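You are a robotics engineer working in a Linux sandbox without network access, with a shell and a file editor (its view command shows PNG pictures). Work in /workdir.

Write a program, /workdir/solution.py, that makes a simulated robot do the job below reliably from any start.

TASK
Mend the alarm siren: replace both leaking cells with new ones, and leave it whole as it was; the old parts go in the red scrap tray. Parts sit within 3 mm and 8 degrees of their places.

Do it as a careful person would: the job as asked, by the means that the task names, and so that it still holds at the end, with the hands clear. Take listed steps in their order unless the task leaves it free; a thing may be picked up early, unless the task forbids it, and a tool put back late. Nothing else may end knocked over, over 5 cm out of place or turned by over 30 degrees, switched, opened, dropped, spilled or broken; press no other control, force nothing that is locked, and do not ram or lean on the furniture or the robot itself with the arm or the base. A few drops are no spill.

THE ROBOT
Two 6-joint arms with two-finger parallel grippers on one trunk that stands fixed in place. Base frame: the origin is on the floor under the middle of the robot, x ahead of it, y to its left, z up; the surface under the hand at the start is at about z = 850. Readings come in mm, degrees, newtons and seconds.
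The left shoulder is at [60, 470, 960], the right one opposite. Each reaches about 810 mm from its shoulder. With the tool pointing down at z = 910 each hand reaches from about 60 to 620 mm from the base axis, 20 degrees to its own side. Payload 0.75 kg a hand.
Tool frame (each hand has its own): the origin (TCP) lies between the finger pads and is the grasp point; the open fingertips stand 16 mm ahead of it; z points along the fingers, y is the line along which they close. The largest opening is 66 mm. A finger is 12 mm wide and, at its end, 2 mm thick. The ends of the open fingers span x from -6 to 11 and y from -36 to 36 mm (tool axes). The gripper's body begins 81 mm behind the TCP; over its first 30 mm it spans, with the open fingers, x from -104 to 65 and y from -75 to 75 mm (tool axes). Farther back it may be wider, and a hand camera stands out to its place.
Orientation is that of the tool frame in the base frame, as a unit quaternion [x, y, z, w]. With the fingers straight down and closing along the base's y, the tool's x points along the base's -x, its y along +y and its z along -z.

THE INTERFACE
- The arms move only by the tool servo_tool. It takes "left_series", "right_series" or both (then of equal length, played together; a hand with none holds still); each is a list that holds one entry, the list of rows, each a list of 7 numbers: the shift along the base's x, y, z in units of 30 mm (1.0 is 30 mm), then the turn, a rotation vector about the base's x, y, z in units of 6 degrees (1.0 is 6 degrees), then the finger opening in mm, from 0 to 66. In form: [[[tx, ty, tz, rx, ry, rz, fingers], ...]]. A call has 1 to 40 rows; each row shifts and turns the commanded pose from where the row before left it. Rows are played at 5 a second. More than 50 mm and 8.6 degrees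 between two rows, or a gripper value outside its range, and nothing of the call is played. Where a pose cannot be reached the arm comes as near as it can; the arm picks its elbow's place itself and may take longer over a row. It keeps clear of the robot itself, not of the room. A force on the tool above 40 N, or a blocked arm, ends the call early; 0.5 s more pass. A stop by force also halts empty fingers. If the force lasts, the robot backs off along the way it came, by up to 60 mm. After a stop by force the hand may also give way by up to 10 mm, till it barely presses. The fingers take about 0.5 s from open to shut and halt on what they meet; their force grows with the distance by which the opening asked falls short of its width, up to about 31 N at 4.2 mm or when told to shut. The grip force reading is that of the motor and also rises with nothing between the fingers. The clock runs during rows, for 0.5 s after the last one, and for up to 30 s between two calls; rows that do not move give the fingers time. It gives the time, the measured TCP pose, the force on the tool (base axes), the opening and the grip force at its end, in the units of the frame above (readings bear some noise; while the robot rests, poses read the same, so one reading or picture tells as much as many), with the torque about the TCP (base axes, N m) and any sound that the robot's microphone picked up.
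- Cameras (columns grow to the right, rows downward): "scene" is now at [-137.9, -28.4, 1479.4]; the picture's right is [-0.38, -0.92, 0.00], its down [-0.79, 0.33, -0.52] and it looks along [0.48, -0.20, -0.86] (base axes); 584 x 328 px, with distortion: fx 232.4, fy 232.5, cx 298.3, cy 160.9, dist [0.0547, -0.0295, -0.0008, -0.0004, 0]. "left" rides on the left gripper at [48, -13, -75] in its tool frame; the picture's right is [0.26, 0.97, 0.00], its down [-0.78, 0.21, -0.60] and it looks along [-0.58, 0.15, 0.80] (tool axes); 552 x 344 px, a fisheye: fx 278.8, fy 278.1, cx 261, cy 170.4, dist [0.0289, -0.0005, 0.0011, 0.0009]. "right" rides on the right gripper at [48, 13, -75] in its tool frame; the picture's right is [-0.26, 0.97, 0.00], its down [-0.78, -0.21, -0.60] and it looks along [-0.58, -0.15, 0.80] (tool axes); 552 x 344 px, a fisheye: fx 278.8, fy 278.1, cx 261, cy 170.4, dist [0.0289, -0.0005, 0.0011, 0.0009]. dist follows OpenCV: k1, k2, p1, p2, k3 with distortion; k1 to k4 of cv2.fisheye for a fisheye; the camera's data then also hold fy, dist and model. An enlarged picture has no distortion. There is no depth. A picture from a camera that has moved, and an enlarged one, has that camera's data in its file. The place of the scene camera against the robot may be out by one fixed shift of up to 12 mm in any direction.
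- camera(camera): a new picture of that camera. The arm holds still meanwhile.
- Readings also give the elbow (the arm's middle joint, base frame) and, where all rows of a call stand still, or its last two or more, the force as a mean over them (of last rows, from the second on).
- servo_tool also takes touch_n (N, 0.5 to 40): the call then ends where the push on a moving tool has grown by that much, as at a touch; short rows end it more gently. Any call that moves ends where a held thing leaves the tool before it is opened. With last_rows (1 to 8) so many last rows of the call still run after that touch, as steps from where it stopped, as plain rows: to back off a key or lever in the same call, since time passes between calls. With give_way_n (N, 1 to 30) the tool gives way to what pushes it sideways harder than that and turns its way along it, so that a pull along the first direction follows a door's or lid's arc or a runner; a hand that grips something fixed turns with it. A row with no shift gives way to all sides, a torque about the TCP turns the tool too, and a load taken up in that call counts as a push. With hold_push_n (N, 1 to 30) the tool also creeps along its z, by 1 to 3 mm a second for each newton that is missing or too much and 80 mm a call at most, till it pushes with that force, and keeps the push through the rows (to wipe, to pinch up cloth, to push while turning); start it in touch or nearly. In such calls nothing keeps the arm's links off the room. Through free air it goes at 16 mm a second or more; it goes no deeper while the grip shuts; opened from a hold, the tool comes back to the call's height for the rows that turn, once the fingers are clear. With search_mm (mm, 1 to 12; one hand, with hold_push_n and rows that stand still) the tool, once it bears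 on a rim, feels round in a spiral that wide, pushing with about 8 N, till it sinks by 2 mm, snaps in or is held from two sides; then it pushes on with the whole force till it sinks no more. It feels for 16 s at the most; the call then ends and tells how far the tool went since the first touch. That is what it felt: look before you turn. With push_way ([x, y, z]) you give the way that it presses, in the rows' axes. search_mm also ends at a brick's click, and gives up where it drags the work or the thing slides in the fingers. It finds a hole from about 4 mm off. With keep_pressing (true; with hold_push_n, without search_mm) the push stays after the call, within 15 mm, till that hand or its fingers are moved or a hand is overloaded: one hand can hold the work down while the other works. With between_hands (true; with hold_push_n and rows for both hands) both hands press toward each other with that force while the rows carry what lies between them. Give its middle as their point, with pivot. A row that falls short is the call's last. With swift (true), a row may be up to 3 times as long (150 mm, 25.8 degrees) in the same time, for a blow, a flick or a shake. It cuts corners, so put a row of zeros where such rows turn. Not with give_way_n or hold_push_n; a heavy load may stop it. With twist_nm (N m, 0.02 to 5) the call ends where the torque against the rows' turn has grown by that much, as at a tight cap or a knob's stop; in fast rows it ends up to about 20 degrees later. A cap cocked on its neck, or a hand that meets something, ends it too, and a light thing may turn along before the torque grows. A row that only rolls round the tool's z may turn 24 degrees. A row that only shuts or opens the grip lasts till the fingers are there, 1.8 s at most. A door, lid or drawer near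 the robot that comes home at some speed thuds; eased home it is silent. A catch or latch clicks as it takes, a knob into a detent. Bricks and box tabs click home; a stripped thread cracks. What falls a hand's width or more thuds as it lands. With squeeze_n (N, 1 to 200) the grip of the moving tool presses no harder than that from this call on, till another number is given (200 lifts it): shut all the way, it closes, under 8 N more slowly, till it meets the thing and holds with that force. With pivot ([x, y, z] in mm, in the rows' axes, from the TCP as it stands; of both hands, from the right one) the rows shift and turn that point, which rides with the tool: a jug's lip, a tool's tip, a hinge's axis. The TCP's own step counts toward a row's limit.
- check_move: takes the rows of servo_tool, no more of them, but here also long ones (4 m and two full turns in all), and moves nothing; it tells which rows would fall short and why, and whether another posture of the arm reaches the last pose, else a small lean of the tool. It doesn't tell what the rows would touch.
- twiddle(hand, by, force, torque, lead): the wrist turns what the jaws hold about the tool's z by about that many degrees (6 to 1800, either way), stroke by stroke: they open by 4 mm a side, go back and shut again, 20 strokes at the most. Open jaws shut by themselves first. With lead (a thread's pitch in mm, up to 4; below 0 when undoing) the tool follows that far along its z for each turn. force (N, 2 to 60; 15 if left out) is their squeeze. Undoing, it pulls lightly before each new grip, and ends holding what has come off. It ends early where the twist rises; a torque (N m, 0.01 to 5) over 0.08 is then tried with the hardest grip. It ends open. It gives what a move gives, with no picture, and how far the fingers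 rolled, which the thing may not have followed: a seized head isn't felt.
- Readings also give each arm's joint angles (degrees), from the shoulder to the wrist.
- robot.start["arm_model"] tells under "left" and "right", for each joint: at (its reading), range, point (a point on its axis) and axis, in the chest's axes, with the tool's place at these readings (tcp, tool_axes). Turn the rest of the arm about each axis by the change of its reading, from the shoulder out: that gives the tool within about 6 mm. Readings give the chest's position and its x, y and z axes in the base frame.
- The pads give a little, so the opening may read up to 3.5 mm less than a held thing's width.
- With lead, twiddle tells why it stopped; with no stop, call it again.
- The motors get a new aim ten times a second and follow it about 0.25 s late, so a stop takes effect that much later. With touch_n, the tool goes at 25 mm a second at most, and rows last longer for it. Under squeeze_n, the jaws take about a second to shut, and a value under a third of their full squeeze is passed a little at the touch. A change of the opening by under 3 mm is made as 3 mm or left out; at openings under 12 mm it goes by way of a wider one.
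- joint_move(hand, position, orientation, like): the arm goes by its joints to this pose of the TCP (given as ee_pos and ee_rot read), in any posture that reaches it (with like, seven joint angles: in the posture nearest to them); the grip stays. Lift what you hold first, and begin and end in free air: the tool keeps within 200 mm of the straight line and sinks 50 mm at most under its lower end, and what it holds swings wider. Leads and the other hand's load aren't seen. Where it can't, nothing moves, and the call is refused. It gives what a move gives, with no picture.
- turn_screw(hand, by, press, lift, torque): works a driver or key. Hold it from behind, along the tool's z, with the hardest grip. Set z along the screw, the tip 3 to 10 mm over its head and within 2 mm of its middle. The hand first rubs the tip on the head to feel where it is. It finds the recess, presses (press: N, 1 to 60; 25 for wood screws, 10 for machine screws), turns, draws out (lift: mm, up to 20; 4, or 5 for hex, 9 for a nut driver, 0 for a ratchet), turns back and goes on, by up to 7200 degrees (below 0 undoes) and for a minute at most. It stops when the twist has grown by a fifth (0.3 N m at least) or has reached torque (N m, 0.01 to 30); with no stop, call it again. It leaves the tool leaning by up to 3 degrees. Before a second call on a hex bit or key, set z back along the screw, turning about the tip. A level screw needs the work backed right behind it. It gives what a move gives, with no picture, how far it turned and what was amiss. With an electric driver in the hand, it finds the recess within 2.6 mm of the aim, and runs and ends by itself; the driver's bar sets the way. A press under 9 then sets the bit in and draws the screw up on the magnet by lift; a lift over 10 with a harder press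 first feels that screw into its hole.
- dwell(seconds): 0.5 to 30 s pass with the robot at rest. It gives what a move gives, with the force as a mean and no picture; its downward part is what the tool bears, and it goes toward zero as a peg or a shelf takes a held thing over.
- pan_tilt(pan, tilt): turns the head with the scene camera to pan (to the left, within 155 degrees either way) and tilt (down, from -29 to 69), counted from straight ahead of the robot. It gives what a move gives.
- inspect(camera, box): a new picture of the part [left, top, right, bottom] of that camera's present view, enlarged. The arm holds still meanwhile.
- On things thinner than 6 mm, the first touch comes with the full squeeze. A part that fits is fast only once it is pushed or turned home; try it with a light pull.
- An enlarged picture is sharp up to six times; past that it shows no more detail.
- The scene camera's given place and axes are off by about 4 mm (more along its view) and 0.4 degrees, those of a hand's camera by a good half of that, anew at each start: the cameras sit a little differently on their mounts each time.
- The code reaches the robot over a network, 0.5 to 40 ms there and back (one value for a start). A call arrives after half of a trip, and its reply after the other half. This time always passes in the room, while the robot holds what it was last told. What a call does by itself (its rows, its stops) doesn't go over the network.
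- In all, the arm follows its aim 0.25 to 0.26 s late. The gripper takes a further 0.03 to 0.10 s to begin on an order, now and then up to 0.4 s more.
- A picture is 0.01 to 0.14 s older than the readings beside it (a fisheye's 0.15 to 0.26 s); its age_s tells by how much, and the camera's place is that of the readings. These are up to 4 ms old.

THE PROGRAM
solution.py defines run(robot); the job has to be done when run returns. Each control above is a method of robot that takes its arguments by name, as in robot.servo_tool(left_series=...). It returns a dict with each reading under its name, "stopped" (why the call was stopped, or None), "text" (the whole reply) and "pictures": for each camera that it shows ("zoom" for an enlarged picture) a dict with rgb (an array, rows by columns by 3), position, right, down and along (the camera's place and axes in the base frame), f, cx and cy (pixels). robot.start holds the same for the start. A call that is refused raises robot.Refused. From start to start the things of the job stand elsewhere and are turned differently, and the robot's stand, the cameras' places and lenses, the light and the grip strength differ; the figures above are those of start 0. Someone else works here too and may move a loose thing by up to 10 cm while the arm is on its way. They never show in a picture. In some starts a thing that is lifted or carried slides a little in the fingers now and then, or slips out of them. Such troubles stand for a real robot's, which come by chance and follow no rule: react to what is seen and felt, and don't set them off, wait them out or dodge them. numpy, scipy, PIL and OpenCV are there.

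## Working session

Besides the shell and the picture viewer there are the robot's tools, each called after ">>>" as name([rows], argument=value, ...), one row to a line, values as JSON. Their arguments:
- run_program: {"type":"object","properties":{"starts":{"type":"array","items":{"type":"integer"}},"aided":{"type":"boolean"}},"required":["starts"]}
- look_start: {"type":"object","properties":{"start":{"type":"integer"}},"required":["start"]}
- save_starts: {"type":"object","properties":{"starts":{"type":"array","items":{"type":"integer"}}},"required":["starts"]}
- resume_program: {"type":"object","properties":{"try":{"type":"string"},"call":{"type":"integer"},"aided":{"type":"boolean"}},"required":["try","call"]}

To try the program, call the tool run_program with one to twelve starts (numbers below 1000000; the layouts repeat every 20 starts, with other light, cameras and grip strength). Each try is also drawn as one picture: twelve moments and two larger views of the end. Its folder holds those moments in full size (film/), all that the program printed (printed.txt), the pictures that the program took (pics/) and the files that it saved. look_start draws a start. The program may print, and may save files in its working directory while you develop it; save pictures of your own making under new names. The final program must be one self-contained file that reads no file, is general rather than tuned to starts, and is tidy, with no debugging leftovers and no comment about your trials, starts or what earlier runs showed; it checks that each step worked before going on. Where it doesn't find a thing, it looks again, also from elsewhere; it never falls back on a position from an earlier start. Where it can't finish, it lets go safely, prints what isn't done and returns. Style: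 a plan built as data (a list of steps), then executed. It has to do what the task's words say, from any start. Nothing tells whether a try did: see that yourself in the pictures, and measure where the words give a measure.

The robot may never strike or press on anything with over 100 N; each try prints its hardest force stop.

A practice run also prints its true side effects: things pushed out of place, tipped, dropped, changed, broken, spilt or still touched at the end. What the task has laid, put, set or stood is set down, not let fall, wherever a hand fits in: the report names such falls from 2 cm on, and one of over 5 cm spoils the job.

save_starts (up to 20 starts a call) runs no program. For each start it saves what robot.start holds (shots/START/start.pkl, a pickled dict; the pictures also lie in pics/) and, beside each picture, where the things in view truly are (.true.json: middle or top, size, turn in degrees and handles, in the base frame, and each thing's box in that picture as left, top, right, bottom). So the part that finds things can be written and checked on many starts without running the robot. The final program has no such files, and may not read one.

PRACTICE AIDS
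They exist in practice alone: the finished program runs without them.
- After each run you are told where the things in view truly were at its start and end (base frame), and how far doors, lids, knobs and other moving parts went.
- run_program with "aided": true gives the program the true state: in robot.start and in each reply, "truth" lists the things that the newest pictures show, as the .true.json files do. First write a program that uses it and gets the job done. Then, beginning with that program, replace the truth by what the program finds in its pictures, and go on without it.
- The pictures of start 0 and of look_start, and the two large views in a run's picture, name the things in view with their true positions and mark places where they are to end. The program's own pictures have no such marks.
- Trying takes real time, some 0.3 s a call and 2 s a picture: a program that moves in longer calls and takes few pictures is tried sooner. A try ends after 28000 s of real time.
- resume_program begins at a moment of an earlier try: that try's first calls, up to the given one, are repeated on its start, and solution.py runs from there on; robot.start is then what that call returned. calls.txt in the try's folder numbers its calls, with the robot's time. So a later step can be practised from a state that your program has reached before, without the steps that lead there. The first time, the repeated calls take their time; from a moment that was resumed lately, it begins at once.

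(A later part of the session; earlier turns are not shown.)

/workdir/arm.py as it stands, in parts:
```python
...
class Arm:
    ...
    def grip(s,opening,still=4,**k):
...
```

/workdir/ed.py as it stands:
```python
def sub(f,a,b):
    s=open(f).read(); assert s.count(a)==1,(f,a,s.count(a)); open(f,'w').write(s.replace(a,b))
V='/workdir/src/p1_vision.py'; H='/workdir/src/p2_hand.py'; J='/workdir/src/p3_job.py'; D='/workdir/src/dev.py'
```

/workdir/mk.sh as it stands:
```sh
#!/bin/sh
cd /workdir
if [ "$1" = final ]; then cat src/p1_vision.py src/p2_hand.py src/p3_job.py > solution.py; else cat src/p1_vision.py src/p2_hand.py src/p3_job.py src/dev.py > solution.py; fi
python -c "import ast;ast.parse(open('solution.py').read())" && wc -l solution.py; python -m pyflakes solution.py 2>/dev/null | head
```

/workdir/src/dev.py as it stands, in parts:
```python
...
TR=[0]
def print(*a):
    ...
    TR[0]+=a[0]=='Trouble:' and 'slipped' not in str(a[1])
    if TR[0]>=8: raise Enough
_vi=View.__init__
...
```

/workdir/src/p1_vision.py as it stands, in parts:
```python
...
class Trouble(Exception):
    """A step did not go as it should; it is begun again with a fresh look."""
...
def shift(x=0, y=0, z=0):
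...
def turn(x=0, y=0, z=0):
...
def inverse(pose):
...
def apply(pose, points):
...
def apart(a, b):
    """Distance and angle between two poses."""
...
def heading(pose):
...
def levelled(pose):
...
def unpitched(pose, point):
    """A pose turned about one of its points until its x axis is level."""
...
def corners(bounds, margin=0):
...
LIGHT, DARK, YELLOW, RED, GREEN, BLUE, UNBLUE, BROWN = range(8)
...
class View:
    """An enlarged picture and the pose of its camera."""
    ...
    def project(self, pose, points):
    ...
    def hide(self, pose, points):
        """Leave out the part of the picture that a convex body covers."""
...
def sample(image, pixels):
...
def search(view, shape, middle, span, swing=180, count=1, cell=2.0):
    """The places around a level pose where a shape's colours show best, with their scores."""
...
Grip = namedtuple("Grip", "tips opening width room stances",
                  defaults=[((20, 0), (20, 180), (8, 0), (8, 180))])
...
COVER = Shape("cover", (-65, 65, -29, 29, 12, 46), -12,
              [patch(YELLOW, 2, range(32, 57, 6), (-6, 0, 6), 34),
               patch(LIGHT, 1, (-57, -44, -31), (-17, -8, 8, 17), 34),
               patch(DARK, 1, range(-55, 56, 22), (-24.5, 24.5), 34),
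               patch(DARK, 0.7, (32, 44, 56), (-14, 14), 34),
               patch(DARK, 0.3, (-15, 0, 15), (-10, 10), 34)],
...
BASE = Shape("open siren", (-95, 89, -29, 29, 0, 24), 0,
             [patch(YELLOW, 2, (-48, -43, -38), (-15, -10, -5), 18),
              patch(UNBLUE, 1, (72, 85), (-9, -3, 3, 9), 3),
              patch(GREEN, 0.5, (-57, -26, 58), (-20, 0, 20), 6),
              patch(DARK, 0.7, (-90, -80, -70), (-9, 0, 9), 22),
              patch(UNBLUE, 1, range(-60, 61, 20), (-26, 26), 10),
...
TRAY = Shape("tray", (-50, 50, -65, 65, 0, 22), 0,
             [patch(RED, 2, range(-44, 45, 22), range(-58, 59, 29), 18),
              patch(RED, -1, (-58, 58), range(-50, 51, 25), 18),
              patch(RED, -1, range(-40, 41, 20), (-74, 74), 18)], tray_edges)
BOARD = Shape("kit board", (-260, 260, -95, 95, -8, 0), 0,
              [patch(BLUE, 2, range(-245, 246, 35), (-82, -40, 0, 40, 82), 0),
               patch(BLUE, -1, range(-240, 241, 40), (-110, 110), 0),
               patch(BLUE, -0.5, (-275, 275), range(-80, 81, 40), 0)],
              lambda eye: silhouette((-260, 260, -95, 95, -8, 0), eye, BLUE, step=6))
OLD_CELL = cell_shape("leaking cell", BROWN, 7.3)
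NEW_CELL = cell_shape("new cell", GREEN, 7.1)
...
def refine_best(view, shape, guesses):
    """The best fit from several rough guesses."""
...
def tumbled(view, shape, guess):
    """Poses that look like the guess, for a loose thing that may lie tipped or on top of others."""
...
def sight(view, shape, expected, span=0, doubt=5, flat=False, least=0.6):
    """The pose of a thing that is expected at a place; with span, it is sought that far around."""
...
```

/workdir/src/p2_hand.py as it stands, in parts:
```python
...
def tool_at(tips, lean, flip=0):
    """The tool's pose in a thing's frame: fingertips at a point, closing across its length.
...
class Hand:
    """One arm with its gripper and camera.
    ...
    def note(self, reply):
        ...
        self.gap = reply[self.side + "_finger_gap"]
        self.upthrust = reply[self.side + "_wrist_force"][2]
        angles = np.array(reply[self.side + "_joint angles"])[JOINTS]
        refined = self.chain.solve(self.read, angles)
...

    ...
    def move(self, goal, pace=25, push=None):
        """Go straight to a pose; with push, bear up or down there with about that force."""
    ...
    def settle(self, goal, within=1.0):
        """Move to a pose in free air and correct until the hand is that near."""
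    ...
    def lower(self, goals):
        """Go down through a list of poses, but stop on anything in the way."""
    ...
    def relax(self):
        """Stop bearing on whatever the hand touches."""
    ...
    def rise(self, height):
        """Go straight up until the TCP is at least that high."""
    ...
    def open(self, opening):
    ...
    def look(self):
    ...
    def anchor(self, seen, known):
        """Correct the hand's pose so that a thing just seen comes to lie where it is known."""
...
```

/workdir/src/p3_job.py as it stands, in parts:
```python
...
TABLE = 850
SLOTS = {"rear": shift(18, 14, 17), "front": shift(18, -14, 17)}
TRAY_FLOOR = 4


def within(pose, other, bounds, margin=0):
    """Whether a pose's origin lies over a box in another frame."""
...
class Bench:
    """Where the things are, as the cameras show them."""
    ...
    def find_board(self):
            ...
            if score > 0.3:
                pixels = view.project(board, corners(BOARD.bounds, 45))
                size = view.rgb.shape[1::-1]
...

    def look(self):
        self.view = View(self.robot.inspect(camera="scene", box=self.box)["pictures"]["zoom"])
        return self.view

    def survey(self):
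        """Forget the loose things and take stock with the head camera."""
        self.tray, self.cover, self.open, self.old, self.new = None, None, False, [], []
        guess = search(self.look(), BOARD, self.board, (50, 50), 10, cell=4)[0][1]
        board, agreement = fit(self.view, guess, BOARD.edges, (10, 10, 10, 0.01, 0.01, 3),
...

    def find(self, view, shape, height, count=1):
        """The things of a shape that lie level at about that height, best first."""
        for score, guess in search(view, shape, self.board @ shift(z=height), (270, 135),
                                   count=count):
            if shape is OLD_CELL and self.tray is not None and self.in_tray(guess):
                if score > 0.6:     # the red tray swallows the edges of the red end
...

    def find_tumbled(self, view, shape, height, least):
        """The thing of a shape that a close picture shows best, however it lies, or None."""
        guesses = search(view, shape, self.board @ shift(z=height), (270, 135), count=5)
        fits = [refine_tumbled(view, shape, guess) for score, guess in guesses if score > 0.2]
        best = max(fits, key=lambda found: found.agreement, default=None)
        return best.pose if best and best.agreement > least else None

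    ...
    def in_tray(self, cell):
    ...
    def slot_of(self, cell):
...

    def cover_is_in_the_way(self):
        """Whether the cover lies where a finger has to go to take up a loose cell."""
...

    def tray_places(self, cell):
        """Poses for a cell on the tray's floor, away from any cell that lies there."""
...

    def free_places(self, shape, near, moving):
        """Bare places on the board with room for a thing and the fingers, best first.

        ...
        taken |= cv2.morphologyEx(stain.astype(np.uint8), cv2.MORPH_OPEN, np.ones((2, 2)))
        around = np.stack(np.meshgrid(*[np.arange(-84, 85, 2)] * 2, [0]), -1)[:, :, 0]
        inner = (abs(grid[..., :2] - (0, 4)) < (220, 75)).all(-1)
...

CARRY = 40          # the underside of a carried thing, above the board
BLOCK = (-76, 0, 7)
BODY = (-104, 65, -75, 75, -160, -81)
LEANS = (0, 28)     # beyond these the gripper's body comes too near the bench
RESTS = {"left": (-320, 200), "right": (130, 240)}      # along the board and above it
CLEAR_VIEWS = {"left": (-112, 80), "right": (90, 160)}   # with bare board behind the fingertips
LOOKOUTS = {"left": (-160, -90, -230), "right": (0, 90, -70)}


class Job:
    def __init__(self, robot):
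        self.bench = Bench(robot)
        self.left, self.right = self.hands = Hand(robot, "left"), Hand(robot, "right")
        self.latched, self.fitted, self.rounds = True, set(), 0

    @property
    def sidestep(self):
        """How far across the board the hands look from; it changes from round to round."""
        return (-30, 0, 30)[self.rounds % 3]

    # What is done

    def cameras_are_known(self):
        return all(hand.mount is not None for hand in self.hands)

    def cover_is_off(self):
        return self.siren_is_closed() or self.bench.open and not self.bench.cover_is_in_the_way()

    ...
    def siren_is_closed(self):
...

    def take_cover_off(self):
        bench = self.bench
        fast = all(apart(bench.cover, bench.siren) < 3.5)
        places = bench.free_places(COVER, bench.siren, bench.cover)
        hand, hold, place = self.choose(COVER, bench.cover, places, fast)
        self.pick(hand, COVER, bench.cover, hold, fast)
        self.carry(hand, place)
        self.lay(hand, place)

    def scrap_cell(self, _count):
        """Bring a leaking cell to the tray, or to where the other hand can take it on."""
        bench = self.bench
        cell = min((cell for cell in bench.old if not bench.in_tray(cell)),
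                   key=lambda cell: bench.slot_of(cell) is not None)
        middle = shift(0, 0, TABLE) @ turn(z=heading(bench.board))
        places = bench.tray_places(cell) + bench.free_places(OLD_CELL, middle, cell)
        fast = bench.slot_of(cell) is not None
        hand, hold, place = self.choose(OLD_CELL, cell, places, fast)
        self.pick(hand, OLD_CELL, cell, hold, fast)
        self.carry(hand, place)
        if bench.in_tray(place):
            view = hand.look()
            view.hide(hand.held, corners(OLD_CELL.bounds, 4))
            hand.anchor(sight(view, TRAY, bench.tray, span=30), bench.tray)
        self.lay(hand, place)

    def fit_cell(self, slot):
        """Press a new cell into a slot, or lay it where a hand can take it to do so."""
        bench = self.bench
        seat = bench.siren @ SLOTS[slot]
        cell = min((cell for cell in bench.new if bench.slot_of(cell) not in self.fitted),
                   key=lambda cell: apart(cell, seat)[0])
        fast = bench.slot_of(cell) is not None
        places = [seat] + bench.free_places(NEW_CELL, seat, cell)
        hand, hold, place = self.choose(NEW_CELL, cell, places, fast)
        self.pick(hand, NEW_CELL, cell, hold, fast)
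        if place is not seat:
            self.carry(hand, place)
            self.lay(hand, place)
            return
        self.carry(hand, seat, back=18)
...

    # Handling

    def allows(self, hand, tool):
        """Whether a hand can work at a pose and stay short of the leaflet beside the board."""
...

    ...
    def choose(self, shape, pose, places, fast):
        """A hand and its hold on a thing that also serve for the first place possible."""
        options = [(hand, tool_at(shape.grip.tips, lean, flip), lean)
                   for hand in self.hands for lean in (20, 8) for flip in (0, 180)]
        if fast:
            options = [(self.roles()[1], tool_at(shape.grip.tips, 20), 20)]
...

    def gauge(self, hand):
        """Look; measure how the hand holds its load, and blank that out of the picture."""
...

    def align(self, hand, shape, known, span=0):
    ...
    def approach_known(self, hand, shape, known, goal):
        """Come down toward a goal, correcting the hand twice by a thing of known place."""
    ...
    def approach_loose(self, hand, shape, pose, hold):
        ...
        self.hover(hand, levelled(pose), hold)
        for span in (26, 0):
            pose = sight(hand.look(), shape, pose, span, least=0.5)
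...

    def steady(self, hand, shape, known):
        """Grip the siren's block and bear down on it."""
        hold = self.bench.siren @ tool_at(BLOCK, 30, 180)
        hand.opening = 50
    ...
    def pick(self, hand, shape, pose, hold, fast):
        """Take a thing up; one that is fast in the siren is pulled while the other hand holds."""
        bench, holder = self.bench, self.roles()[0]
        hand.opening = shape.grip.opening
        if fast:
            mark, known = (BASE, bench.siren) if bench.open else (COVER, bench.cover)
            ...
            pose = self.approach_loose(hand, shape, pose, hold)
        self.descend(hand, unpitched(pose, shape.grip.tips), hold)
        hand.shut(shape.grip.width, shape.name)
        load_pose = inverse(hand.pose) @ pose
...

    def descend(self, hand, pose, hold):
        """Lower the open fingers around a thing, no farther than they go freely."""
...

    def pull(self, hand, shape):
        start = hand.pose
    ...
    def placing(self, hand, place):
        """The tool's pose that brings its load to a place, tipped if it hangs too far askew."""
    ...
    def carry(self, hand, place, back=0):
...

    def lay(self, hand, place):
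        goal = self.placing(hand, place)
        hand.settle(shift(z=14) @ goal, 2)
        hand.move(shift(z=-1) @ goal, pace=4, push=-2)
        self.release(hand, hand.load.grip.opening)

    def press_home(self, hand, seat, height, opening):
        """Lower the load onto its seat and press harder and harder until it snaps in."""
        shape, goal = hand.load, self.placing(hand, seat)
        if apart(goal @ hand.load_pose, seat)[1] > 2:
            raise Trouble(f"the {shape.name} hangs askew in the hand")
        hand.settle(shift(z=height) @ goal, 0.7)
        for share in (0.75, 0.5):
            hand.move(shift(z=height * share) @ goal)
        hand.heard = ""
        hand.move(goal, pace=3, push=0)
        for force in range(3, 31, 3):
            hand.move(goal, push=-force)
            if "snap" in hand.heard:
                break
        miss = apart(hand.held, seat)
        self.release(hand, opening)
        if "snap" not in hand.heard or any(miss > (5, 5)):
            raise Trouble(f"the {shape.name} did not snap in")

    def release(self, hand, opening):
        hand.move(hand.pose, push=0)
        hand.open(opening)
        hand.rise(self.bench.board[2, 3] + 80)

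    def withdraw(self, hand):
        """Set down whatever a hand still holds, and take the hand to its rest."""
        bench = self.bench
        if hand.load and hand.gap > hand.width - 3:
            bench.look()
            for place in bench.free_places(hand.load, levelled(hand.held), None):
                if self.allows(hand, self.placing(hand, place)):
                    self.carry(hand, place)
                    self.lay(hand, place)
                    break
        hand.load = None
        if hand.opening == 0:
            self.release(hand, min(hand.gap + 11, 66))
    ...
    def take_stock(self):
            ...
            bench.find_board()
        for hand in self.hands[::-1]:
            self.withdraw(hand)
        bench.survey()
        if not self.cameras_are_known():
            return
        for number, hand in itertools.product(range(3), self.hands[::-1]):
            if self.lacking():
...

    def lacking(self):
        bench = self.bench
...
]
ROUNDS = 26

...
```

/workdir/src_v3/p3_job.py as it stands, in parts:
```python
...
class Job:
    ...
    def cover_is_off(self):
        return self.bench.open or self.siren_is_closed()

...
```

```bash
cd /workdir && sed -n 36,47p runs/005_start0/printed.txt | cut -c1-200; python - <<'EOF'
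from ed import *
sub(H,'''        self.upthrust = reply[self.side + "_wrist_force"][2]
''','''        self.upthrust = reply.get(self.side + "_mean force", reply[self.side + "_wrist_force"])[2]
''')

# ---------------- bench
sub(J,'''TRAY_FLOOR = 4
''','''TRAY_FLOOR = 4
CASE, BLOCK = (-65, 65, -29, 29), (-95, -65, -14, 14)
WORKPLACE = (-300, 300, -140, 205, -8, 46)      # the board and the table just around it
''')
sub(J,"corners(BOARD.bounds, 45))","corners(WORKPLACE))")
sub(J,'''        self.view = View(self.robot.inspect(camera="scene", box=self.box)["pictures"]["zoom"])
        return self.view
''','''        return View(self.robot.inspect(camera="scene", box=self.box)["pictures"]["zoom"])
''')
sub(J,'''        guess = search(self.look(), BOARD,''','''        self.view = self.look()
        guess = search(self.view, BOARD,''')
sub(J,'''    def find(self, view, shape, height, count=1):
        """The things of a shape that lie level at about that height, best first."""
        for score, guess in search(view, shape, self.board @ shift(z=height), (270, 135),
                                   count=count):
''','''    def guesses(self, view, shape, height, count):
        return search(view, shape, self.board @ shift(0, 20, height), (280, 155), count=count)

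    def find(self, view, shape, height, count=1):
        """The things of a shape that lie level at about that height, best first."""
        for score, guess in self.guesses(view, shape, height, count):
''')
sub(J,'''        guesses = search(view, shape, self.board @ shift(z=height), (270, 135), count=5)
        fits = [refine_tumbled(view, shape, guess) for score, guess in guesses if score > 0.2]
''','''        fits = [refine_best(view, shape, tumbled(view, shape, guess))
                for score, guess in self.guesses(view, shape, height, 5) if score > 0.2]
''')
s=open(J).read()
a=s.index('    def cover_is_in_the_way'); b=s.index('    def tray_places')
s=s[:a]+'''    def tight_side(self, cell):
        """The side (1 or -1) on which a cell on the board leaves no room for a finger, or 0."""
        walls = [(self.siren, CASE), (self.siren, BLOCK), (self.cover, COVER.bounds),
                 (self.tray, TRAY.bounds)] + [(other, OLD_CELL.bounds) for other in self.old + self.new]
        if within(cell, self.siren, CASE):
            return 0
        for (pose, bounds), side in itertools.product(walls, (1, -1)):
            if within(cell @ shift(y=13 * side), pose, bounds, 2) and not within(cell, pose, bounds):
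                return side
        return 0

'''+s[b:]
a=s.index('    def free_places'); b=s.index('        around = np.stack')
s=s[:a]+'''    def free_places(self, shape, near, moving, *later_views):
        """Bare places on the board with room for a thing and the fingers, best first.

        They lie close to the pose near and are turned as little from it as may be.
        The thing at the pose moving does not count as being in the way.
        """
        grid = np.stack(np.meshgrid(np.arange(-260, 261, 2), np.arange(-94, 95, 2), [0]), -1)
        grid, views = grid[:, :, 0], [copy.deepcopy(self.view), *later_views]
        taken = np.zeros(grid.shape[:2], np.uint8)
        things = [(BASE, self.siren, 0), (COVER, self.cover, 0), (TRAY, self.tray, 0)]
        for thing, pose, margin in things + [(OLD_CELL, cell, 7) for cell in self.old + self.new]:
            for view in views:
                view.hide(pose, corners(thing.bounds, 4))
            if pose is not moving:
                local = apply(inverse(pose) @ self.board, grid)[..., :2]
                low, high = corners(thing.bounds, margin)[[0, -1], :2]
                taken |= ((local > low) & (local < high)).all(-1)
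        for view in views:
            stain = sample(view.clear * ~view.masks[BLUE], view.project(self.board, grid)) > 0.5
            stain &= (abs(grid[..., :2]) < (250, 84)).all(-1)
            taken |= cv2.morphologyEx(stain.astype(np.uint8), cv2.MORPH_OPEN, np.ones((2, 2)))
'''+s[b:]

# ---------------- job
a=s.index('CARRY = 40'); b=s.index('    # What is done')
s=s[:a]+'''CARRY = 40          # the underside of a carried thing, above the board
BLOCK_TIPS = (-76, 0, 7)
BODY = (-104, 65, -75, 75, -160, -81)
LEANS = (0, 28)     # beyond these the gripper's body comes too near the bench
RESTS = {"left": (-320, 200), "right": (130, 240)}          # along the board and above it
CLEAR_VIEWS = {"left": (-112, 80), "right": (90, 160)}      # bare board behind the fingertips
LOOKOUTS = {"left": (-160, -90, -230), "right": (0, 90, -70)}
NUDGES = [(0, 0), (1.2, 0), (-1.2, 0), (0, 1.5), (0, -1.5)]

# How a part is put in: how far toward the tab it comes down, to pass the siren's block,
# the greatest force it gets, and the opening that lets go of it.
Fitting = namedtuple("Fitting", "berth force opening")
CELL_FITTING, COVER_FITTING = Fitting(0, 18, 20), Fitting(1.3, 31, 66)


class Job:
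    def __init__(self, robot):
        self.bench = Bench(robot)
        self.left, self.right = self.hands = Hand(robot, "left"), Hand(robot, "right")
        self.latched, self.fitted, self.setbacks = True, set(), 0

    @property
    def sidestep(self):
        """How far across the board the hands look from; it changes with each setback."""
        return (0, 30, -30)[self.setbacks % 3]

'''+s[b:]
s=s.replace('''self.siren_is_closed() or self.bench.open and not self.bench.cover_is_in_the_way()''','self.bench.open or self.siren_is_closed()')
a=s.index('    def take_cover_off'); b=s.index('    # Handling')
s=s[:a]+'''    def take_cover_off(self):
        bench = self.bench
        fast = all(apart(bench.cover, bench.siren) < 3.5)
        self.transfer(COVER, bench.cover, bench.free_places(COVER, bench.siren, bench.cover), fast)

    def scrap_cell(self, _count):
        """Bring a leaking cell to the tray, or to where the other hand can take it on."""
        bench = self.bench
        cell = min((cell for cell in bench.old if not bench.in_tray(cell)),
                   key=lambda cell: bench.slot_of(cell) is not None)
        if self.made_room(OLD_CELL, cell):
            return
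        middle = shift(0, 0, TABLE) @ turn(z=heading(bench.board))
        places = bench.tray_places(cell) + bench.free_places(OLD_CELL, middle, cell)
        self.transfer(OLD_CELL, cell, places, bench.slot_of(cell) is not None)

    def fit_cell(self, slot):
        """Press a new cell into a slot, or lay it where a hand can take it to do so."""
        bench = self.bench
        seat = bench.siren @ SLOTS[slot]
        cell = min((cell for cell in bench.new if bench.slot_of(cell) not in self.fitted),
                   key=lambda cell: apart(cell, seat)[0])
        if self.made_room(NEW_CELL, cell):
            return
        fast = bench.slot_of(cell) is not None
        places = [seat] + bench.free_places(NEW_CELL, seat, cell)
        hand, hold, place = self.choose(NEW_CELL, cell, places, fast)
        self.pick(hand, NEW_CELL, cell, hold, fast)
        if place is seat:
            self.carry(hand, seat, back=18)
            self.align(hand, BASE, bench.siren, span=30)
            self.insert(hand, seat, CELL_FITTING, self.aim_cell)
            self.fitted.add(slot)
        else:
            self.lay(hand, place)

    def put_cover_on(self):
        """Press the cover on. It hides the siren from the hand, which so takes its aim first."""
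        bench = self.bench
        places = [bench.siren] + bench.free_places(COVER, bench.siren, bench.cover)
        hand, hold, place = self.choose(COVER, bench.cover, places, False)
        if place is bench.siren:
            hand.opening = COVER.grip.opening
            self.approach_known(hand, BASE, bench.siren, bench.siren @ hold)
        self.pick(hand, COVER, bench.cover, hold, False)
        if place is bench.siren:
            self.insert(hand, place, COVER_FITTING, self.aim_cover)
            self.latched = True
        else:
            self.lay(hand, place)

'''+s[b:]
s=s.replace('''        options = [(hand, tool_at(shape.grip.tips, lean, flip), lean)
                   for hand in self.hands for lean in (20, 8) for flip in (0, 180)]
''','''        options = [(hand, tool_at(shape.grip.tips, lean, flip), lean)
                   for hand in self.hands for lean, flip in shape.grip.stances]
''')
s=s.replace('''    def gauge(self, hand):''','''    def transfer(self, shape, pose, places, fast=False):
        hand, hold, place = self.choose(shape, pose, places, fast)
        self.pick(hand, shape, pose, hold, fast)
        self.lay(hand, place)

    def made_room(self, shape, cell):
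        """If a finger has no room beside a cell, take it by its ends and lay it in the open."""
        side = -self.bench.tight_side(cell)
        if side:
            stances = ((20, 90 * side), (-20, -90 * side))
            shape = shape._replace(grip=Grip((0, 2 * side, -3.5), 64, 49.5, (42, 27), stances))
            self.transfer(shape, cell, self.bench.free_places(shape, cell, cell))
        return bool(side)

    def gauge(self, hand):''')
s=s.replace("tool_at(BLOCK, 30, 180)","tool_at(BLOCK_TIPS, 30, 180)")
s=s.replace("for span in (26, 0):","for span in (30, 0):")
s=s.replace('''        hand.opening = shape.grip.opening
        if fast:''','''        hand.opening, hand.source = shape.grip.opening, pose
        if fast:''')
s=s.replace('''        self.descend(hand, unpitched(pose, shape.grip.tips), hold)
''','''        level = unpitched(pose, shape.grip.tips)
        hand.settle(level @ shift(z=14) @ hold)
        hand.lower(level @ shift(z=height) @ hold for height in (9, 4, 0))
''')
a=s.index('    def descend('); b=s.index('    def pull(')
s=s[:a]+s[b:]
a=s.index('    def lay('); b=s.index('        hand.load = None\n')
s=s[:a]+'''    def lay(self, hand, place):
        """Bring the load to a place, lower it until it is felt to rest, and let go."""
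        bench = self.bench
        self.carry(hand, place)
        if bench.in_tray(place):
            self.align(hand, TRAY, bench.tray, span=30)
        goal = self.placing(hand, place)
        hand.settle(shift(z=14) @ goal, 2)
        hand.lower(shift(z=height) @ goal for height in (5, *range(0, -19, -3)))
        self.release(hand, hand.load.grip.opening)

    def aim_cell(self, hand, seat):
        hand.settle(shift(z=20) @ self.placing(hand, seat))
        self.align(hand, BASE, self.bench.siren)

    def aim_cover(self, hand, seat):
        self.carry(hand, seat)
        self.gauge(hand)
        view = self.bench.look()
        view.hide(hand.held, corners(COVER.bounds, 3))
        if apart(sight(view, BASE, seat, flat=True, least=0.45), seat)[0] > 2.5:
            raise Trouble("the siren has moved")

    def insert(self, hand, seat, fitting, take_aim):
        """Lower the load onto its seat; if it catches on the way, lift it and try a bit aside."""
        for x, y in NUDGES:
            take_aim(hand, seat)
            goal = self.placing(hand, seat @ shift(x, y))
            if apart(goal @ hand.load_pose, seat)[1] > 2:
                raise Trouble(f"the {hand.load.name} hangs askew in the hand")
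            beside = self.placing(hand, seat @ shift(x + fitting.berth, y))
            hand.settle(shift(z=16) @ beside, 0.7)
            hand.lower(shift(z=height) @ beside for height in (12, 8))
            if not hand.blocked:
                hand.heard = ""
                hand.move(goal, pace=3, push=0)
                if hand.pose[2, 3] - goal[2, 3] < 6.5:
                    return self.press_home(hand, goal, fitting)
            hand.rise(goal[2, 3] + 20)
        raise Trouble(f"the {hand.load.name} does not go down onto its seat")

    def press_home(self, hand, goal, fitting):
        """Press harder and harder until the load is heard to snap in."""
        name = hand.load.name
        for force in range(3, 31, 3):
            hand.move(goal, push=-force)
            if "snap" in hand.heard or hand.upthrust > fitting.force:
                break
        miss = apart(hand.pose, goal)
        self.release(hand, fitting.opening)
        if "snap" not in hand.heard or any(miss > (5, 5)):
            raise Trouble(f"the {name} did not snap in")

    def release(self, hand, opening):
        hand.relax()
        hand.open(opening)
        hand.rise(self.bench.board[2, 3] + 80)

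    def withdraw(self, hand):
        """Set down whatever a hand still holds, and take the hand to its rest."""
        bench = self.bench
        if hand.load and hand.gap > hand.width - 3:
            view = bench.look()
            load = apply(hand.load_pose, corners(hand.load.bounds, 8))
            view.hide(hand.pose, np.vstack([load, corners(BODY)]))
            for place in bench.free_places(hand.load, levelled(hand.held), hand.source, view):
                if self.allows(hand, self.placing(hand, place)):
                    self.lay(hand, place)
                    break
'''+s[b:]
s=s.replace('''            self.withdraw(hand)
        bench.survey()
''','''            self.withdraw(hand)
            if self.setbacks:       # the hand may have been corrected by a thing that had moved
                hand.error /= 2
        bench.survey()
''')
a=s.index('ROUNDS = 26')
s=s[:a]+'''ROUNDS, PATIENCE = 40, 8        # in all, and setbacks in a row


def run(robot):
    """Look, then work on the first step that is not done, until all are."""
    job, remaining = Job(robot), PLAN
    for _ in range(ROUNDS):
        try:
            job.take_stock()
            remaining = list(itertools.dropwhile(
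                lambda step: step.is_done(job, *step.arguments), PLAN))
            if not remaining:
                print("The siren is mended and the leaking cells are in the tray.")
                return
            print("Step:", remaining[0].name)
            remaining[0].action(job, *remaining[0].arguments)
            job.setbacks = 0
        except (Trouble, robot.Refused) as trouble:
            print("Trouble:", trouble)
            job.setbacks += 1
            if job.setbacks == PATIENCE:
                break
    job.give_up()
    print("Not done:", "; ".join(step.name for step in remaining))
'''
s=s.replace('''    def lacking(self):''','''    def give_up(self):
        for hand in self.hands[::-1] * 2:
            try:
                if self.bench.board is not None:
                    self.withdraw(hand)
            except (Trouble, self.bench.robot.Refused) as trouble:
                print("Trouble:", trouble)

    def lacking(self):''')
open(J,'w').write(s)
sub(D,"if TR[0]>=8: raise Enough","if TR[0]>=12: raise Enough")
EOF
./mk.sh; awk 'length>100{print FILENAME": "FNR}' src/p*.py
```

```text
[('siren cover', [316.0, -33.0, 897.0], 2), ('alarm siren base', [316.0, -31.0, 879.0], 2)] None
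right t 31.1 cmd [323.36 -34.73 926.51] err [ -2.46  -6.07 -20.21] [-2.01  2.36 -0.02] F [0.1, -1.2, -7.3] gap 57.1 30.8 None
[('siren cover', [317.0, -33.0, 901.0], 2), ('alarm siren base', [316.0, -30.0, 884.0], 2)] None
right t 32.2 cmd [323.36 -34.73 930.51] err [ -2.16  -5.57 -21.81] [-2.01  2.52 -0.02] F [-0.7, -0.7, -6.1] gap 57.1 31.3 None
[('siren cover', [317.0, -32.0, 903.0], 2), ('alarm siren base', [316.0, -30.0, 886.0], 2)] None
time: 32.2
left_ee_pos: [247.4, 248.7, 1069.9]
left_ee_rot: [0.002, 1.0, -0.002, -0.001]
left_wrist_force: [1.3, -1.3, 1.1]
left_mean force: [0.75, -1.37, 0.09]
left_ft_torque: [0.04, -0.03, 0.06]
left_finger_gap: 66.0
1351 solution.py
src/p3_job.py: 134
src/p3_job.py: 138
```

```bash
cd /workdir && python - <<'EOF'
from ed import *
sub(J,'''            self.align(hand, TRAY, bench.tray, span=30)
''','''            view = hand.look()
            view.hide(hand.held, corners(hand.load.bounds, 4))
            hand.anchor(sight(view, TRAY, bench.tray, span=30), bench.tray)
''')
sub(J,'''        walls = [(self.siren, CASE), (self.siren, BLOCK), (self.cover, COVER.bounds),
                 (self.tray, TRAY.bounds)] + [(other, OLD_CELL.bounds) for other in self.old + self.new]
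        if within(cell, self.siren, CASE):
            return 0
        for (pose, bounds), side in itertools.product(walls, (1, -1)):
            if within(cell @ shift(y=13 * side), pose, bounds, 2) and not within(cell, pose, bounds):
                return side
        return 0
''','''        if within(cell, self.siren, CASE):
            return 0
        boxes = [(self.siren, CASE), (self.siren, BLOCK), (self.cover, CASE),
                 (self.tray, TRAY.bounds)] + [(c, OLD_CELL.bounds) for c in self.old + self.new]
        for box, side in itertools.product(boxes, (1, -1)):
            if within(cell @ shift(y=13 * side), *box, 2) and not within(cell, *box):
                return side
        return 0
''')
sub(J,'''        for hand in self.hands[::-1] * 2:
            try:
                if self.bench.board is not None:
                    self.withdraw(hand)
''','''        for hand in self.hands[::-1]:
            try:
                if self.bench.board is not None:
                    self.withdraw(hand)
''')
EOF
./mk.sh; awk 'length>100{print FILENAME": "FNR}' src/p*.py
```

```text
1353 solution.py
```

>>> run_program(starts=[206,215,207,219,29,221,224,233])

```text
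start 206: the program ran to its end; ended at 396 s after 314 calls; force stops 0; side effects: none; picture: runs/020_start206/film.png
truly, at the start (base frame, mm): new green cell middle [292.0, -165.0, 870.0], turned -90.0 degrees; new green cell middle [348.0, -165.0, 870.0], turned -90.0 degrees; siren cover middle [317.0, -30.0, 887.0], turned -90.0 degrees; red scrap tray top [337.0, 155.0, 862.0], turned -90.0 degrees; red scrap tray middle [337.0, 155.0, 869.0], turned -90.0 degrees; alarm siren base middle [317.0, -27.0, 870.0], turned -90.0 degrees; narrow blue kit board middle [325.0, -40.0, 858.0], turned -90.0 degrees; pliers middle [513.0, -109.0, 858.0], turned -70.0 degrees; preheater dial middle [511.0, 44.0, 874.0], turned to 0.0 degrees (shut 0.0, open 240.0); preheater power key middle [520.0, 0.0, 876.0], slid to -0.0 (shut 0.0, open 2.0); iron cord middle [576.0, -304.0, 856.0]; board preheater middle [600.0, 90.0, 875.0], turned -90.0 degrees; siren leaflet middle [350.0, -532.0, 983.0], turned -93.0 degrees; soldering iron middle [701.0, -215.0, 891.0], turned -90.0 degrees; glass dish middle [670.0, -105.0, 857.0], turned -90.0 degrees; flux brush middle [598.0, -402.0, 854.0], turned 2.0 degrees
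truly, at the end (base frame, mm): new green cell middle [305.0, -47.0, 875.0], turned -93.0 degrees; new green cell middle [333.0, -49.0, 875.0], turned -93.0 degrees; siren cover middle [320.0, -30.0, 887.0], turned -93.0 degrees; leaking cell middle [367.0, 154.0, 869.0], turned -89.0 degrees; leaking cell middle [315.0, 154.0, 869.0], turned -89.0 degrees; red scrap tray top [337.0, 155.0, 862.0], turned -90.0 degrees; red scrap tray middle [337.0, 155.0, 869.0], turned -90.0 degrees; narrow blue kit board middle [325.0, -40.0, 858.0], turned -90.0 degrees; alarm siren base middle [320.0, -27.0, 870.0], turned -93.0 degrees; pliers middle [513.0, -109.0, 858.0], turned -70.0 degrees; preheater power key middle [520.0, 0.0, 876.0], slid to -0.0 (shut 0.0, open 2.0); preheater dial middle [511.0, 44.0, 874.0], turned to 0.0 degrees (shut 0.0, open 240.0); iron cord middle [576.0, -304.0, 856.0]; board preheater middle [600.0, 90.0, 875.0], turned -90.0 degrees; siren leaflet middle [350.0, -532.0, 983.0], turned -93.0 degrees; preheater plug middle [690.0, 297.0, 901.0], turned -90.0 degrees
truly, parts that move: preheater dial turns from 0 (shut) to 240 (open) degrees: 0 at the start, 0 to 0 on the way, 0 at the end; preheater power key slides from 0 (shut) to 2 (open) mm: -0 at the start, -0 to -0 on the way, -0 at the end
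396 The siren is mended and the leaking cells are in the tray.

start 215: the program ran to its end; ended at 408 s after 317 calls; force stops 0; side effects: none; picture: runs/020_start215/film.png
truly, at the start (base frame, mm): new green cell middle [292.0, -165.0, 870.0], turned -90.0 degrees; new green cell middle [348.0, -165.0, 870.0], turned -90.0 degrees; siren cover middle [317.0, -30.0, 887.0], turned -90.0 degrees; red scrap tray top [337.0, 155.0, 862.0], turned -90.0 degrees; alarm siren base middle [317.0, -27.0, 870.0], turned -90.0 degrees; red scrap tray middle [337.0, 155.0, 869.0], turned -90.0 degrees; narrow blue kit board middle [325.0, -40.0, 858.0], turned -90.0 degrees; preheater dial middle [511.0, 44.0, 874.0], turned to 0.0 degrees (shut 0.0, open 240.0); preheater power key middle [520.0, 0.0, 876.0], slid to -0.0 (shut 0.0, open 2.0); pliers middle [513.0, -109.0, 858.0], turned -70.0 degrees; board preheater middle [600.0, 90.0, 875.0], turned -90.0 degrees; iron cord middle [576.0, -304.0, 856.0]; soldering iron middle [701.0, -215.0, 891.0], turned -90.0 degrees; glass dish middle [670.0, -105.0, 857.0], turned -90.0 degrees
truly, at the end (base frame, mm): new green cell middle [305.0, -48.0, 875.0], turned -92.0 degrees; new green cell middle [333.0, -49.0, 875.0], turned -92.0 degrees; siren cover middle [320.0, -31.0, 887.0], turned -92.0 degrees; leaking cell middle [363.0, 155.0, 869.0], turned -90.0 degrees; leaking cell middle [314.0, 153.0, 869.0], turned -90.0 degrees; red scrap tray top [337.0, 155.0, 862.0], turned -90.0 degrees; red scrap tray middle [337.0, 155.0, 869.0], turned -90.0 degrees; narrow blue kit board middle [325.0, -40.0, 858.0], turned -90.0 degrees; alarm siren base middle [320.0, -28.0, 870.0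], turned -92.0 degrees; pliers middle [513.0, -109.0, 858.0], turned -70.0 degrees; preheater power key middle [520.0, 0.0, 876.0], slid to -0.0 (shut 0.0, open 2.0); preheater dial middle [511.0, 44.0, 874.0], turned to 0.0 degrees (shut 0.0, open 240.0); iron cord middle [576.0, -304.0, 856.0]; board preheater middle [600.0, 90.0, 875.0], turned -90.0 degrees; preheater plug middle [690.0, 297.0, 901.0], turned -90.0 degrees; preheater cord middle [667.0, 231.0, 872.0]
truly, parts that move: preheater dial turns from 0 (shut) to 240 (open) degrees: 0 at the start, 0 to 0 on the way, 0 at the end; preheater power key slides from 0 (shut) to 2 (open) mm: -0 at the start, -0 to -0 on the way, -0 at the end
408 The siren is mended and the leaking cells are in the tray.

start 207: the program ran to its end; ended at 426 s after 341 calls; force stops 0; side effects: none; picture: runs/020_start207/film.png
truly, at the start (base frame, mm): new green cell middle [292.0, -165.0, 870.0], turned -90.0 degrees; new green cell middle [348.0, -165.0, 870.0], turned -90.0 degrees; siren cover middle [317.0, -30.0, 887.0], turned -90.0 degrees; red scrap tray top [337.0, 155.0, 862.0], turned -90.0 degrees; alarm siren base middle [317.0, -27.0, 870.0], turned -90.0 degrees; red scrap tray middle [337.0, 155.0, 869.0], turned -90.0 degrees; narrow blue kit board middle [325.0, -40.0, 858.0], turned -90.0 degrees; preheater dial middle [511.0, 44.0, 874.0], turned to 0.0 degrees (shut 0.0, open 240.0); preheater power key middle [520.0, 0.0, 876.0], slid to -0.0 (shut 0.0, open 2.0); pliers middle [513.0, -108.0, 858.0], turned -70.0 degrees; board preheater middle [600.0, 90.0, 875.0], turned -90.0 degrees; siren leaflet middle [339.0, -554.0, 983.0], turned -92.0 degrees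; iron cord middle [576.0, -304.0, 856.0]
truly, at the end (base frame, mm): new green cell middle [306.0, -48.0, 875.0], turned -93.0 degrees; new green cell middle [334.0, -49.0, 875.0], turned -93.0 degrees; siren cover middle [321.0, -31.0, 887.0], turned -93.0 degrees; leaking cell middle [363.0, 155.0, 869.0], turned -90.0 degrees; leaking cell middle [309.0, 155.0, 869.0], turned -89.0 degrees; red scrap tray top [337.0, 155.0, 862.0], turned -90.0 degrees; red scrap tray middle [337.0, 155.0, 869.0], turned -90.0 degrees; narrow blue kit board middle [325.0, -40.0, 858.0], turned -90.0 degrees; alarm siren base middle [321.0, -28.0, 870.0], turned -93.0 degrees; pliers middle [513.0, -108.0, 858.0], turned -70.0 degrees; preheater power key middle [520.0, 0.0, 876.0], slid to -0.0 (shut 0.0, open 2.0); preheater dial middle [511.0, 44.0, 874.0], turned to 0.0 degrees (shut 0.0, open 240.0); iron cord middle [576.0, -304.0, 856.0]; board preheater middle [600.0, 90.0, 875.0], turned -90.0 degrees; preheater plug middle [690.0, 297.0, 901.0], turned -90.0 degrees; preheater cord middle [667.0, 231.0, 872.0]
truly, parts that move: preheater dial turns from 0 (shut) to 240 (open) degrees: 0 at the start, 0 to 0 on the way, 0 at the end; preheater power key slides from 0 (shut) to 2 (open) mm: -0 at the start, -0 to -0 on the way, -0 at the end
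236 Trouble: the leaking cell is not where it was
426 The siren is mended and the leaking cells are in the tray.

start 219: the program ran to its end; ended at 413 s after 325 calls; force stops 0; side effects: none; picture: runs/020_start219/film.png
truly, at the start (base frame, mm): new green cell middle [292.0, -165.0, 870.0], turned -90.0 degrees; new green cell middle [348.0, -165.0, 870.0], turned -90.0 degrees; siren cover middle [317.0, -30.0, 887.0], turned -90.0 degrees; red scrap tray top [337.0, 155.0, 862.0], turned -90.0 degrees; red scrap tray middle [337.0, 155.0, 869.0], turned -90.0 degrees; alarm siren base middle [317.0, -27.0, 870.0], turned -90.0 degrees; narrow blue kit board middle [325.0, -40.0, 858.0], turned -90.0 degrees; preheater dial middle [511.0, 44.0, 874.0], turned to 0.0 degrees (shut 0.0, open 240.0); preheater power key middle [520.0, 0.0, 876.0], slid to -0.0 (shut 0.0, open 2.0); pliers middle [513.0, -109.0, 858.0], turned -70.0 degrees; board preheater middle [600.0, 90.0, 875.0], turned -90.0 degrees; siren leaflet middle [355.0, -539.0, 983.0], turned -96.0 degrees; iron cord middle [576.0, -304.0, 856.0]; flux brush middle [598.0, -402.0, 854.0], turned 2.0 degrees; soldering iron middle [701.0, -215.0, 891.0], turned -90.0 degrees
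truly, at the end (base frame, mm): new green cell middle [303.0, -48.0, 875.0], turned -91.0 degrees; new green cell middle [331.0, -49.0, 875.0], turned -91.0 degrees; siren cover middle [318.0, -31.0, 887.0], turned -91.0 degrees; leaking cell middle [366.0, 153.0, 869.0], turned -89.0 degrees; leaking cell middle [313.0, 153.0, 869.0], turned -90.0 degrees; red scrap tray top [338.0, 155.0, 862.0], turned -90.0 degrees; red scrap tray middle [338.0, 155.0, 869.0], turned -90.0 degrees; narrow blue kit board middle [325.0, -40.0, 858.0], turned -90.0 degrees; alarm siren base middle [318.0, -28.0, 870.0], turned -91.0 degrees; pliers middle [513.0, -109.0, 858.0], turned -70.0 degrees; preheater power key middle [520.0, 0.0, 876.0], slid to -0.0 (shut 0.0, open 2.0); preheater dial middle [511.0, 44.0, 874.0], turned to 0.0 degrees (shut 0.0, open 240.0); iron cord middle [576.0, -304.0, 856.0]; board preheater middle [600.0, 90.0, 875.0], turned -90.0 degrees; preheater plug middle [690.0, 297.0, 901.0], turned -90.0 degrees; preheater cord middle [667.0, 231.0, 872.0]
truly, parts that move: preheater dial turns from 0 (shut) to 240 (open) degrees: 0 at the start, 0 to 0 on the way, 0 at the end; preheater power key slides from 0 (shut) to 2 (open) mm: -0 at the start, -0 to -0 on the way, -0 at the end
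145 Trouble: the leaking cell is not where it was
413 The siren is mended and the leaking cells are in the tray.

start 29: the program ran to its end; ended at 342 s after 269 calls; force stops 0; side effects: none; picture: runs/020_start29/film.png
truly, at the start (base frame, mm): new green cell middle [392.0, -265.0, 870.0], turned -90.0 degrees; new green cell middle [448.0, -265.0, 870.0], turned -90.0 degrees; siren cover middle [417.0, -130.0, 887.0], turned -90.0 degrees; red scrap tray top [437.0, 55.0, 862.0], turned -90.0 degrees; red scrap tray middle [437.0, 55.0, 869.0], turned -90.0 degrees; alarm siren base middle [417.0, -127.0, 870.0], turned -90.0 degrees; narrow blue kit board middle [425.0, -140.0, 858.0], turned -90.0 degrees; pliers middle [613.0, -209.0, 858.0], turned -70.0 degrees; preheater dial middle [611.0, -56.0, 874.0], turned to 0.0 degrees (shut 0.0, open 240.0); iron cord middle [675.0, -404.0, 856.0]; siren leaflet middle [447.0, -710.0, 983.0], turned -91.0 degrees; flux brush middle [698.0, -502.0, 854.0], turned 2.0 degrees
truly, at the end (base frame, mm): new green cell middle [406.0, -148.0, 875.0], turned -92.0 degrees; new green cell middle [434.0, -148.0, 875.0], turned -92.0 degrees; siren cover middle [421.0, -130.0, 887.0], turned -91.0 degrees; leaking cell middle [413.0, 56.0, 869.0], turned -91.0 degrees; leaking cell middle [462.0, 53.0, 869.0], turned -90.0 degrees; red scrap tray top [437.0, 55.0, 862.0], turned -90.0 degrees; red scrap tray middle [437.0, 55.0, 869.0], turned -90.0 degrees; narrow blue kit board middle [425.0, -140.0, 858.0], turned -90.0 degrees; alarm siren base middle [421.0, -127.0, 870.0], turned -92.0 degrees; pliers middle [613.0, -209.0, 858.0], turned -70.0 degrees; preheater power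 key middle [620.0, -100.0, 876.0], slid to -0.0 (shut 0.0, open 2.0); preheater dial middle [611.0, -56.0, 874.0], turned to 0.0 degrees (shut 0.0, open 240.0); iron cord middle [675.0, -404.0, 856.0]; board preheater middle [700.0, -10.0, 875.0], turned -90.0 degrees; preheater plug middle [790.0, 197.0, 901.0], turned -90.0 degrees; preheater cord middle [767.0, 131.0, 872.0]
truly, parts that move: preheater dial turns from 0 (shut) to 240 (open) degrees: 0 at the start, 0 to 0 on the way, 0 at the end; preheater power key slides from 0 (shut) to 2 (open) mm: -0 at the start, -0 to -0 on the way, -0 at the end
342 The siren is mended and the leaking cells are in the tray.

start 221: the program ran to its end; ended at 380 s after 314 calls; force stops 0; side effects: none; picture: runs/020_start221/film.png
truly, at the start (base frame, mm): new green cell middle [342.0, -115.0, 870.0], turned -90.0 degrees; new green cell middle [398.0, -115.0, 870.0], turned -90.0 degrees; siren cover middle [367.0, 20.0, 887.0], turned -90.0 degrees; red scrap tray top [387.0, 205.0, 862.0], turned -90.0 degrees; red scrap tray middle [387.0, 205.0, 869.0], turned -90.0 degrees; alarm siren base middle [367.0, 23.0, 870.0], turned -90.0 degrees; narrow blue kit board middle [375.0, 10.0, 858.0], turned -90.0 degrees; preheater dial middle [561.0, 94.0, 874.0], turned to 0.0 degrees (shut 0.0, open 240.0); preheater power key middle [570.0, 50.0, 876.0], slid to -0.0 (shut 0.0, open 2.0); pliers middle [563.0, -59.0, 858.0], turned -70.0 degrees; board preheater middle [650.0, 140.0, 875.0], turned -90.0 degrees
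truly, at the end (base frame, mm): new green cell middle [358.0, 2.0, 876.0], turned -90.0 degrees; new green cell middle [386.0, 2.0, 875.0], turned -90.0 degrees; siren cover middle [372.0, 20.0, 887.0], turned -90.0 degrees; leaking cell middle [363.0, 204.0, 869.0], turned -89.0 degrees; leaking cell middle [416.0, 204.0, 869.0], turned -89.0 degrees; red scrap tray top [387.0, 205.0, 862.0], turned -90.0 degrees; red scrap tray middle [387.0, 205.0, 869.0], turned -90.0 degrees; narrow blue kit board middle [375.0, 10.0, 858.0], turned -90.0 degrees; alarm siren base middle [372.0, 23.0, 870.0], turned -90.0 degrees; pliers middle [563.0, -59.0, 858.0], turned -70.0 degrees; preheater power key middle [570.0, 50.0, 876.0], slid to -0.0 (shut 0.0, open 2.0); preheater dial middle [561.0, 94.0, 874.0], turned to 0.0 degrees (shut 0.0, open 240.0); iron cord middle [626.0, -254.0, 856.0]; board preheater middle [650.0, 140.0, 875.0], turned -90.0 degrees; preheater plug middle [740.0, 347.0, 901.0], turned -90.0 degrees; preheater cord middle [717.0, 281.0, 872.0]
truly, parts that move: preheater dial turns from 0 (shut) to 240 (open) degrees: 0 at the start, 0 to 0 on the way, 0 at the end; preheater power key slides from 0 (shut) to 2 (open) mm: -0 at the start, -0 to -0 on the way, -0 at the end
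23 Trouble: no hand can bring the cover to its place
23 Trouble: no hand can bring the cover to its place
23 Trouble: no hand can bring the cover to its place
23 Trouble: no hand can bring the cover to its place
23 Trouble: no hand can bring the cover to its place
23 Trouble: no hand can bring the cover to its place
380 The siren is mended and the leaking cells are in the tray.

start 224: the program ran to its end; ended at 395 s after 308 calls; force stops 0; side effects: none; picture: runs/020_start224/film.png
truly, at the start (base frame, mm): new green cell middle [342.0, -215.0, 870.0], turned -90.0 degrees; new green cell middle [398.0, -215.0, 870.0], turned -90.0 degrees; siren cover middle [367.0, -80.0, 887.0], turned -90.0 degrees; red scrap tray top [387.0, 105.0, 862.0], turned -90.0 degrees; narrow blue kit board middle [375.0, -90.0, 858.0], turned -90.0 degrees; red scrap tray middle [387.0, 105.0, 869.0], turned -90.0 degrees; alarm siren base middle [367.0, -77.0, 870.0], turned -90.0 degrees; pliers middle [563.0, -159.0, 858.0], turned -70.0 degrees; preheater power key middle [570.0, -50.0, 876.0], slid to -0.0 (shut 0.0, open 2.0); preheater dial middle [561.0, -6.0, 874.0], turned to 0.0 degrees (shut 0.0, open 240.0); iron cord middle [625.0, -354.0, 856.0]; soldering iron middle [751.0, -265.0, 891.0], turned -90.0 degrees; board preheater middle [650.0, 40.0, 875.0], turned -90.0 degrees; glass dish middle [720.0, -155.0, 857.0], turned -90.0 degrees; flux brush middle [648.0, -452.0, 854.0], turned 2.0 degrees; lacquer brush middle [648.0, -472.0, 854.0], turned 2.0 degrees
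truly, at the end (base frame, mm): new green cell middle [355.0, -97.0, 876.0], turned -92.0 degrees; new green cell middle [383.0, -99.0, 876.0], turned -92.0 degrees; siren cover middle [370.0, -80.0, 887.0], turned -92.0 degrees; leaking cell middle [413.0, 104.0, 869.0], turned -89.0 degrees; leaking cell middle [364.0, 104.0, 869.0], turned -90.0 degrees; red scrap tray top [387.0, 105.0, 862.0], turned -90.0 degrees; red scrap tray middle [387.0, 105.0, 869.0], turned -90.0 degrees; narrow blue kit board middle [375.0, -90.0, 858.0], turned -90.0 degrees; alarm siren base middle [370.0, -77.0, 870.0], turned -92.0 degrees; pliers middle [563.0, -159.0, 858.0], turned -70.0 degrees; preheater power key middle [570.0, -50.0, 876.0], slid to -0.0 (shut 0.0, open 2.0); preheater dial middle [561.0, -6.0, 874.0], turned to 0.0 degrees (shut 0.0, open 240.0); iron cord middle [625.0, -354.0, 856.0]; board preheater middle [650.0, 40.0, 875.0], turned -90.0 degrees; preheater plug middle [740.0, 247.0, 901.0], turned -90.0 degrees; preheater cord middle [717.0, 181.0, 872.0]
truly, parts that move: preheater power key slides from 0 (shut) to 2 (open) mm: -0 at the start, -0 to -0 on the way, -0 at the end; preheater dial turns from 0 (shut) to 240 (open) degrees: 0 at the start, 0 to 0 on the way, 0 at the end
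395 The siren is mended and the leaking cells are in the tray.

start 233: the program ran to its end; ended at 121 s after 124 calls; force stops 0; side effects: none; picture: runs/020_start233/film.png
truly, at the start (base frame, mm): new green cell middle [292.0, -65.0, 870.0], turned -90.0 degrees; new green cell middle [348.0, -65.0, 870.0], turned -90.0 degrees; siren cover middle [317.0, 70.0, 887.0], turned -90.0 degrees; red scrap tray top [337.0, 255.0, 862.0], turned -90.0 degrees; red scrap tray middle [337.0, 255.0, 869.0], turned -90.0 degrees; preheater dial middle [511.0, 144.0, 874.0], turned to 0.0 degrees (shut 0.0, open 240.0); narrow blue kit board middle [325.0, 60.0, 858.0], turned -90.0 degrees; alarm siren base middle [317.0, 73.0, 870.0], turned -90.0 degrees; board preheater middle [600.0, 190.0, 875.0], turned -90.0 degrees; pliers middle [513.0, -8.0, 858.0], turned -70.0 degrees; preheater cord middle [667.0, 331.0, 872.0]; preheater plug middle [690.0, 397.0, 901.0], turned -90.0 degrees; iron cord middle [576.0, -204.0, 856.0]; siren leaflet middle [340.0, -475.0, 983.0], turned -92.0 degrees; flux brush middle [598.0, -302.0, 854.0], turned 2.0 degrees; soldering iron middle [701.0, -115.0, 891.0], turned -90.0 degrees
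truly, at the end (base frame, mm): new green cell middle [292.0, -65.0, 870.0], turned -90.0 degrees; new green cell middle [348.0, -65.0, 870.0], turned -90.0 degrees; siren cover middle [317.0, 70.0, 887.0], turned -90.0 degrees; red scrap tray top [337.0, 255.0, 862.0], turned -90.0 degrees; red scrap tray middle [337.0, 255.0, 869.0], turned -90.0 degrees; narrow blue kit board middle [325.0, 60.0, 858.0], turned -90.0 degrees; alarm siren base middle [317.0, 73.0, 870.0], turned -90.0 degrees; pliers middle [513.0, -8.0, 858.0], turned -70.0 degrees; preheater power key middle [520.0, 100.0, 876.0], slid to -0.0 (shut 0.0, open 2.0); preheater dial middle [511.0, 144.0, 874.0], turned to 0.0 degrees (shut 0.0, open 240.0); iron cord middle [576.0, -204.0, 856.0]; board preheater middle [600.0, 190.0, 875.0], turned -90.0 degrees; preheater plug middle [690.0, 397.0, 901.0], turned -90.0 degrees; preheater cord middle [667.0, 331.0, 872.0]; soldering iron middle [701.0, -115.0, 891.0], turned -90.0 degrees; siren leaflet middle [340.0, -475.0, 983.0], turned -92.0 degrees
truly, parts that move: preheater dial turns from 0 (shut) to 240 (open) degrees: 0 at the start, 0 to 0 on the way, 0 at the end; preheater power key slides from 0 (shut) to 2 (open) mm: -0 at the start, -0 to -0 on the way, -0 at the end
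20 Trouble: the left camera does not show the fingertips clearly
35 Trouble: the left camera does not show the fingertips clearly
48 Trouble: the left camera does not show the fingertips clearly
63 Trouble: the left camera does not show the fingertips clearly
76 Trouble: the left camera does not show the fingertips clearly
90 Trouble: the left camera does not show the fingertips clearly
104 Trouble: the left camera does not show the fingertips clearly
119 Trouble: the left camera does not show the fingertips clearly
121 Not done: calibrate the hand cameras; take the cover off; scrap the first leaking cell; scrap the second leaking cell; fit the rear new cell; fit the front new cell; put the cover on
```

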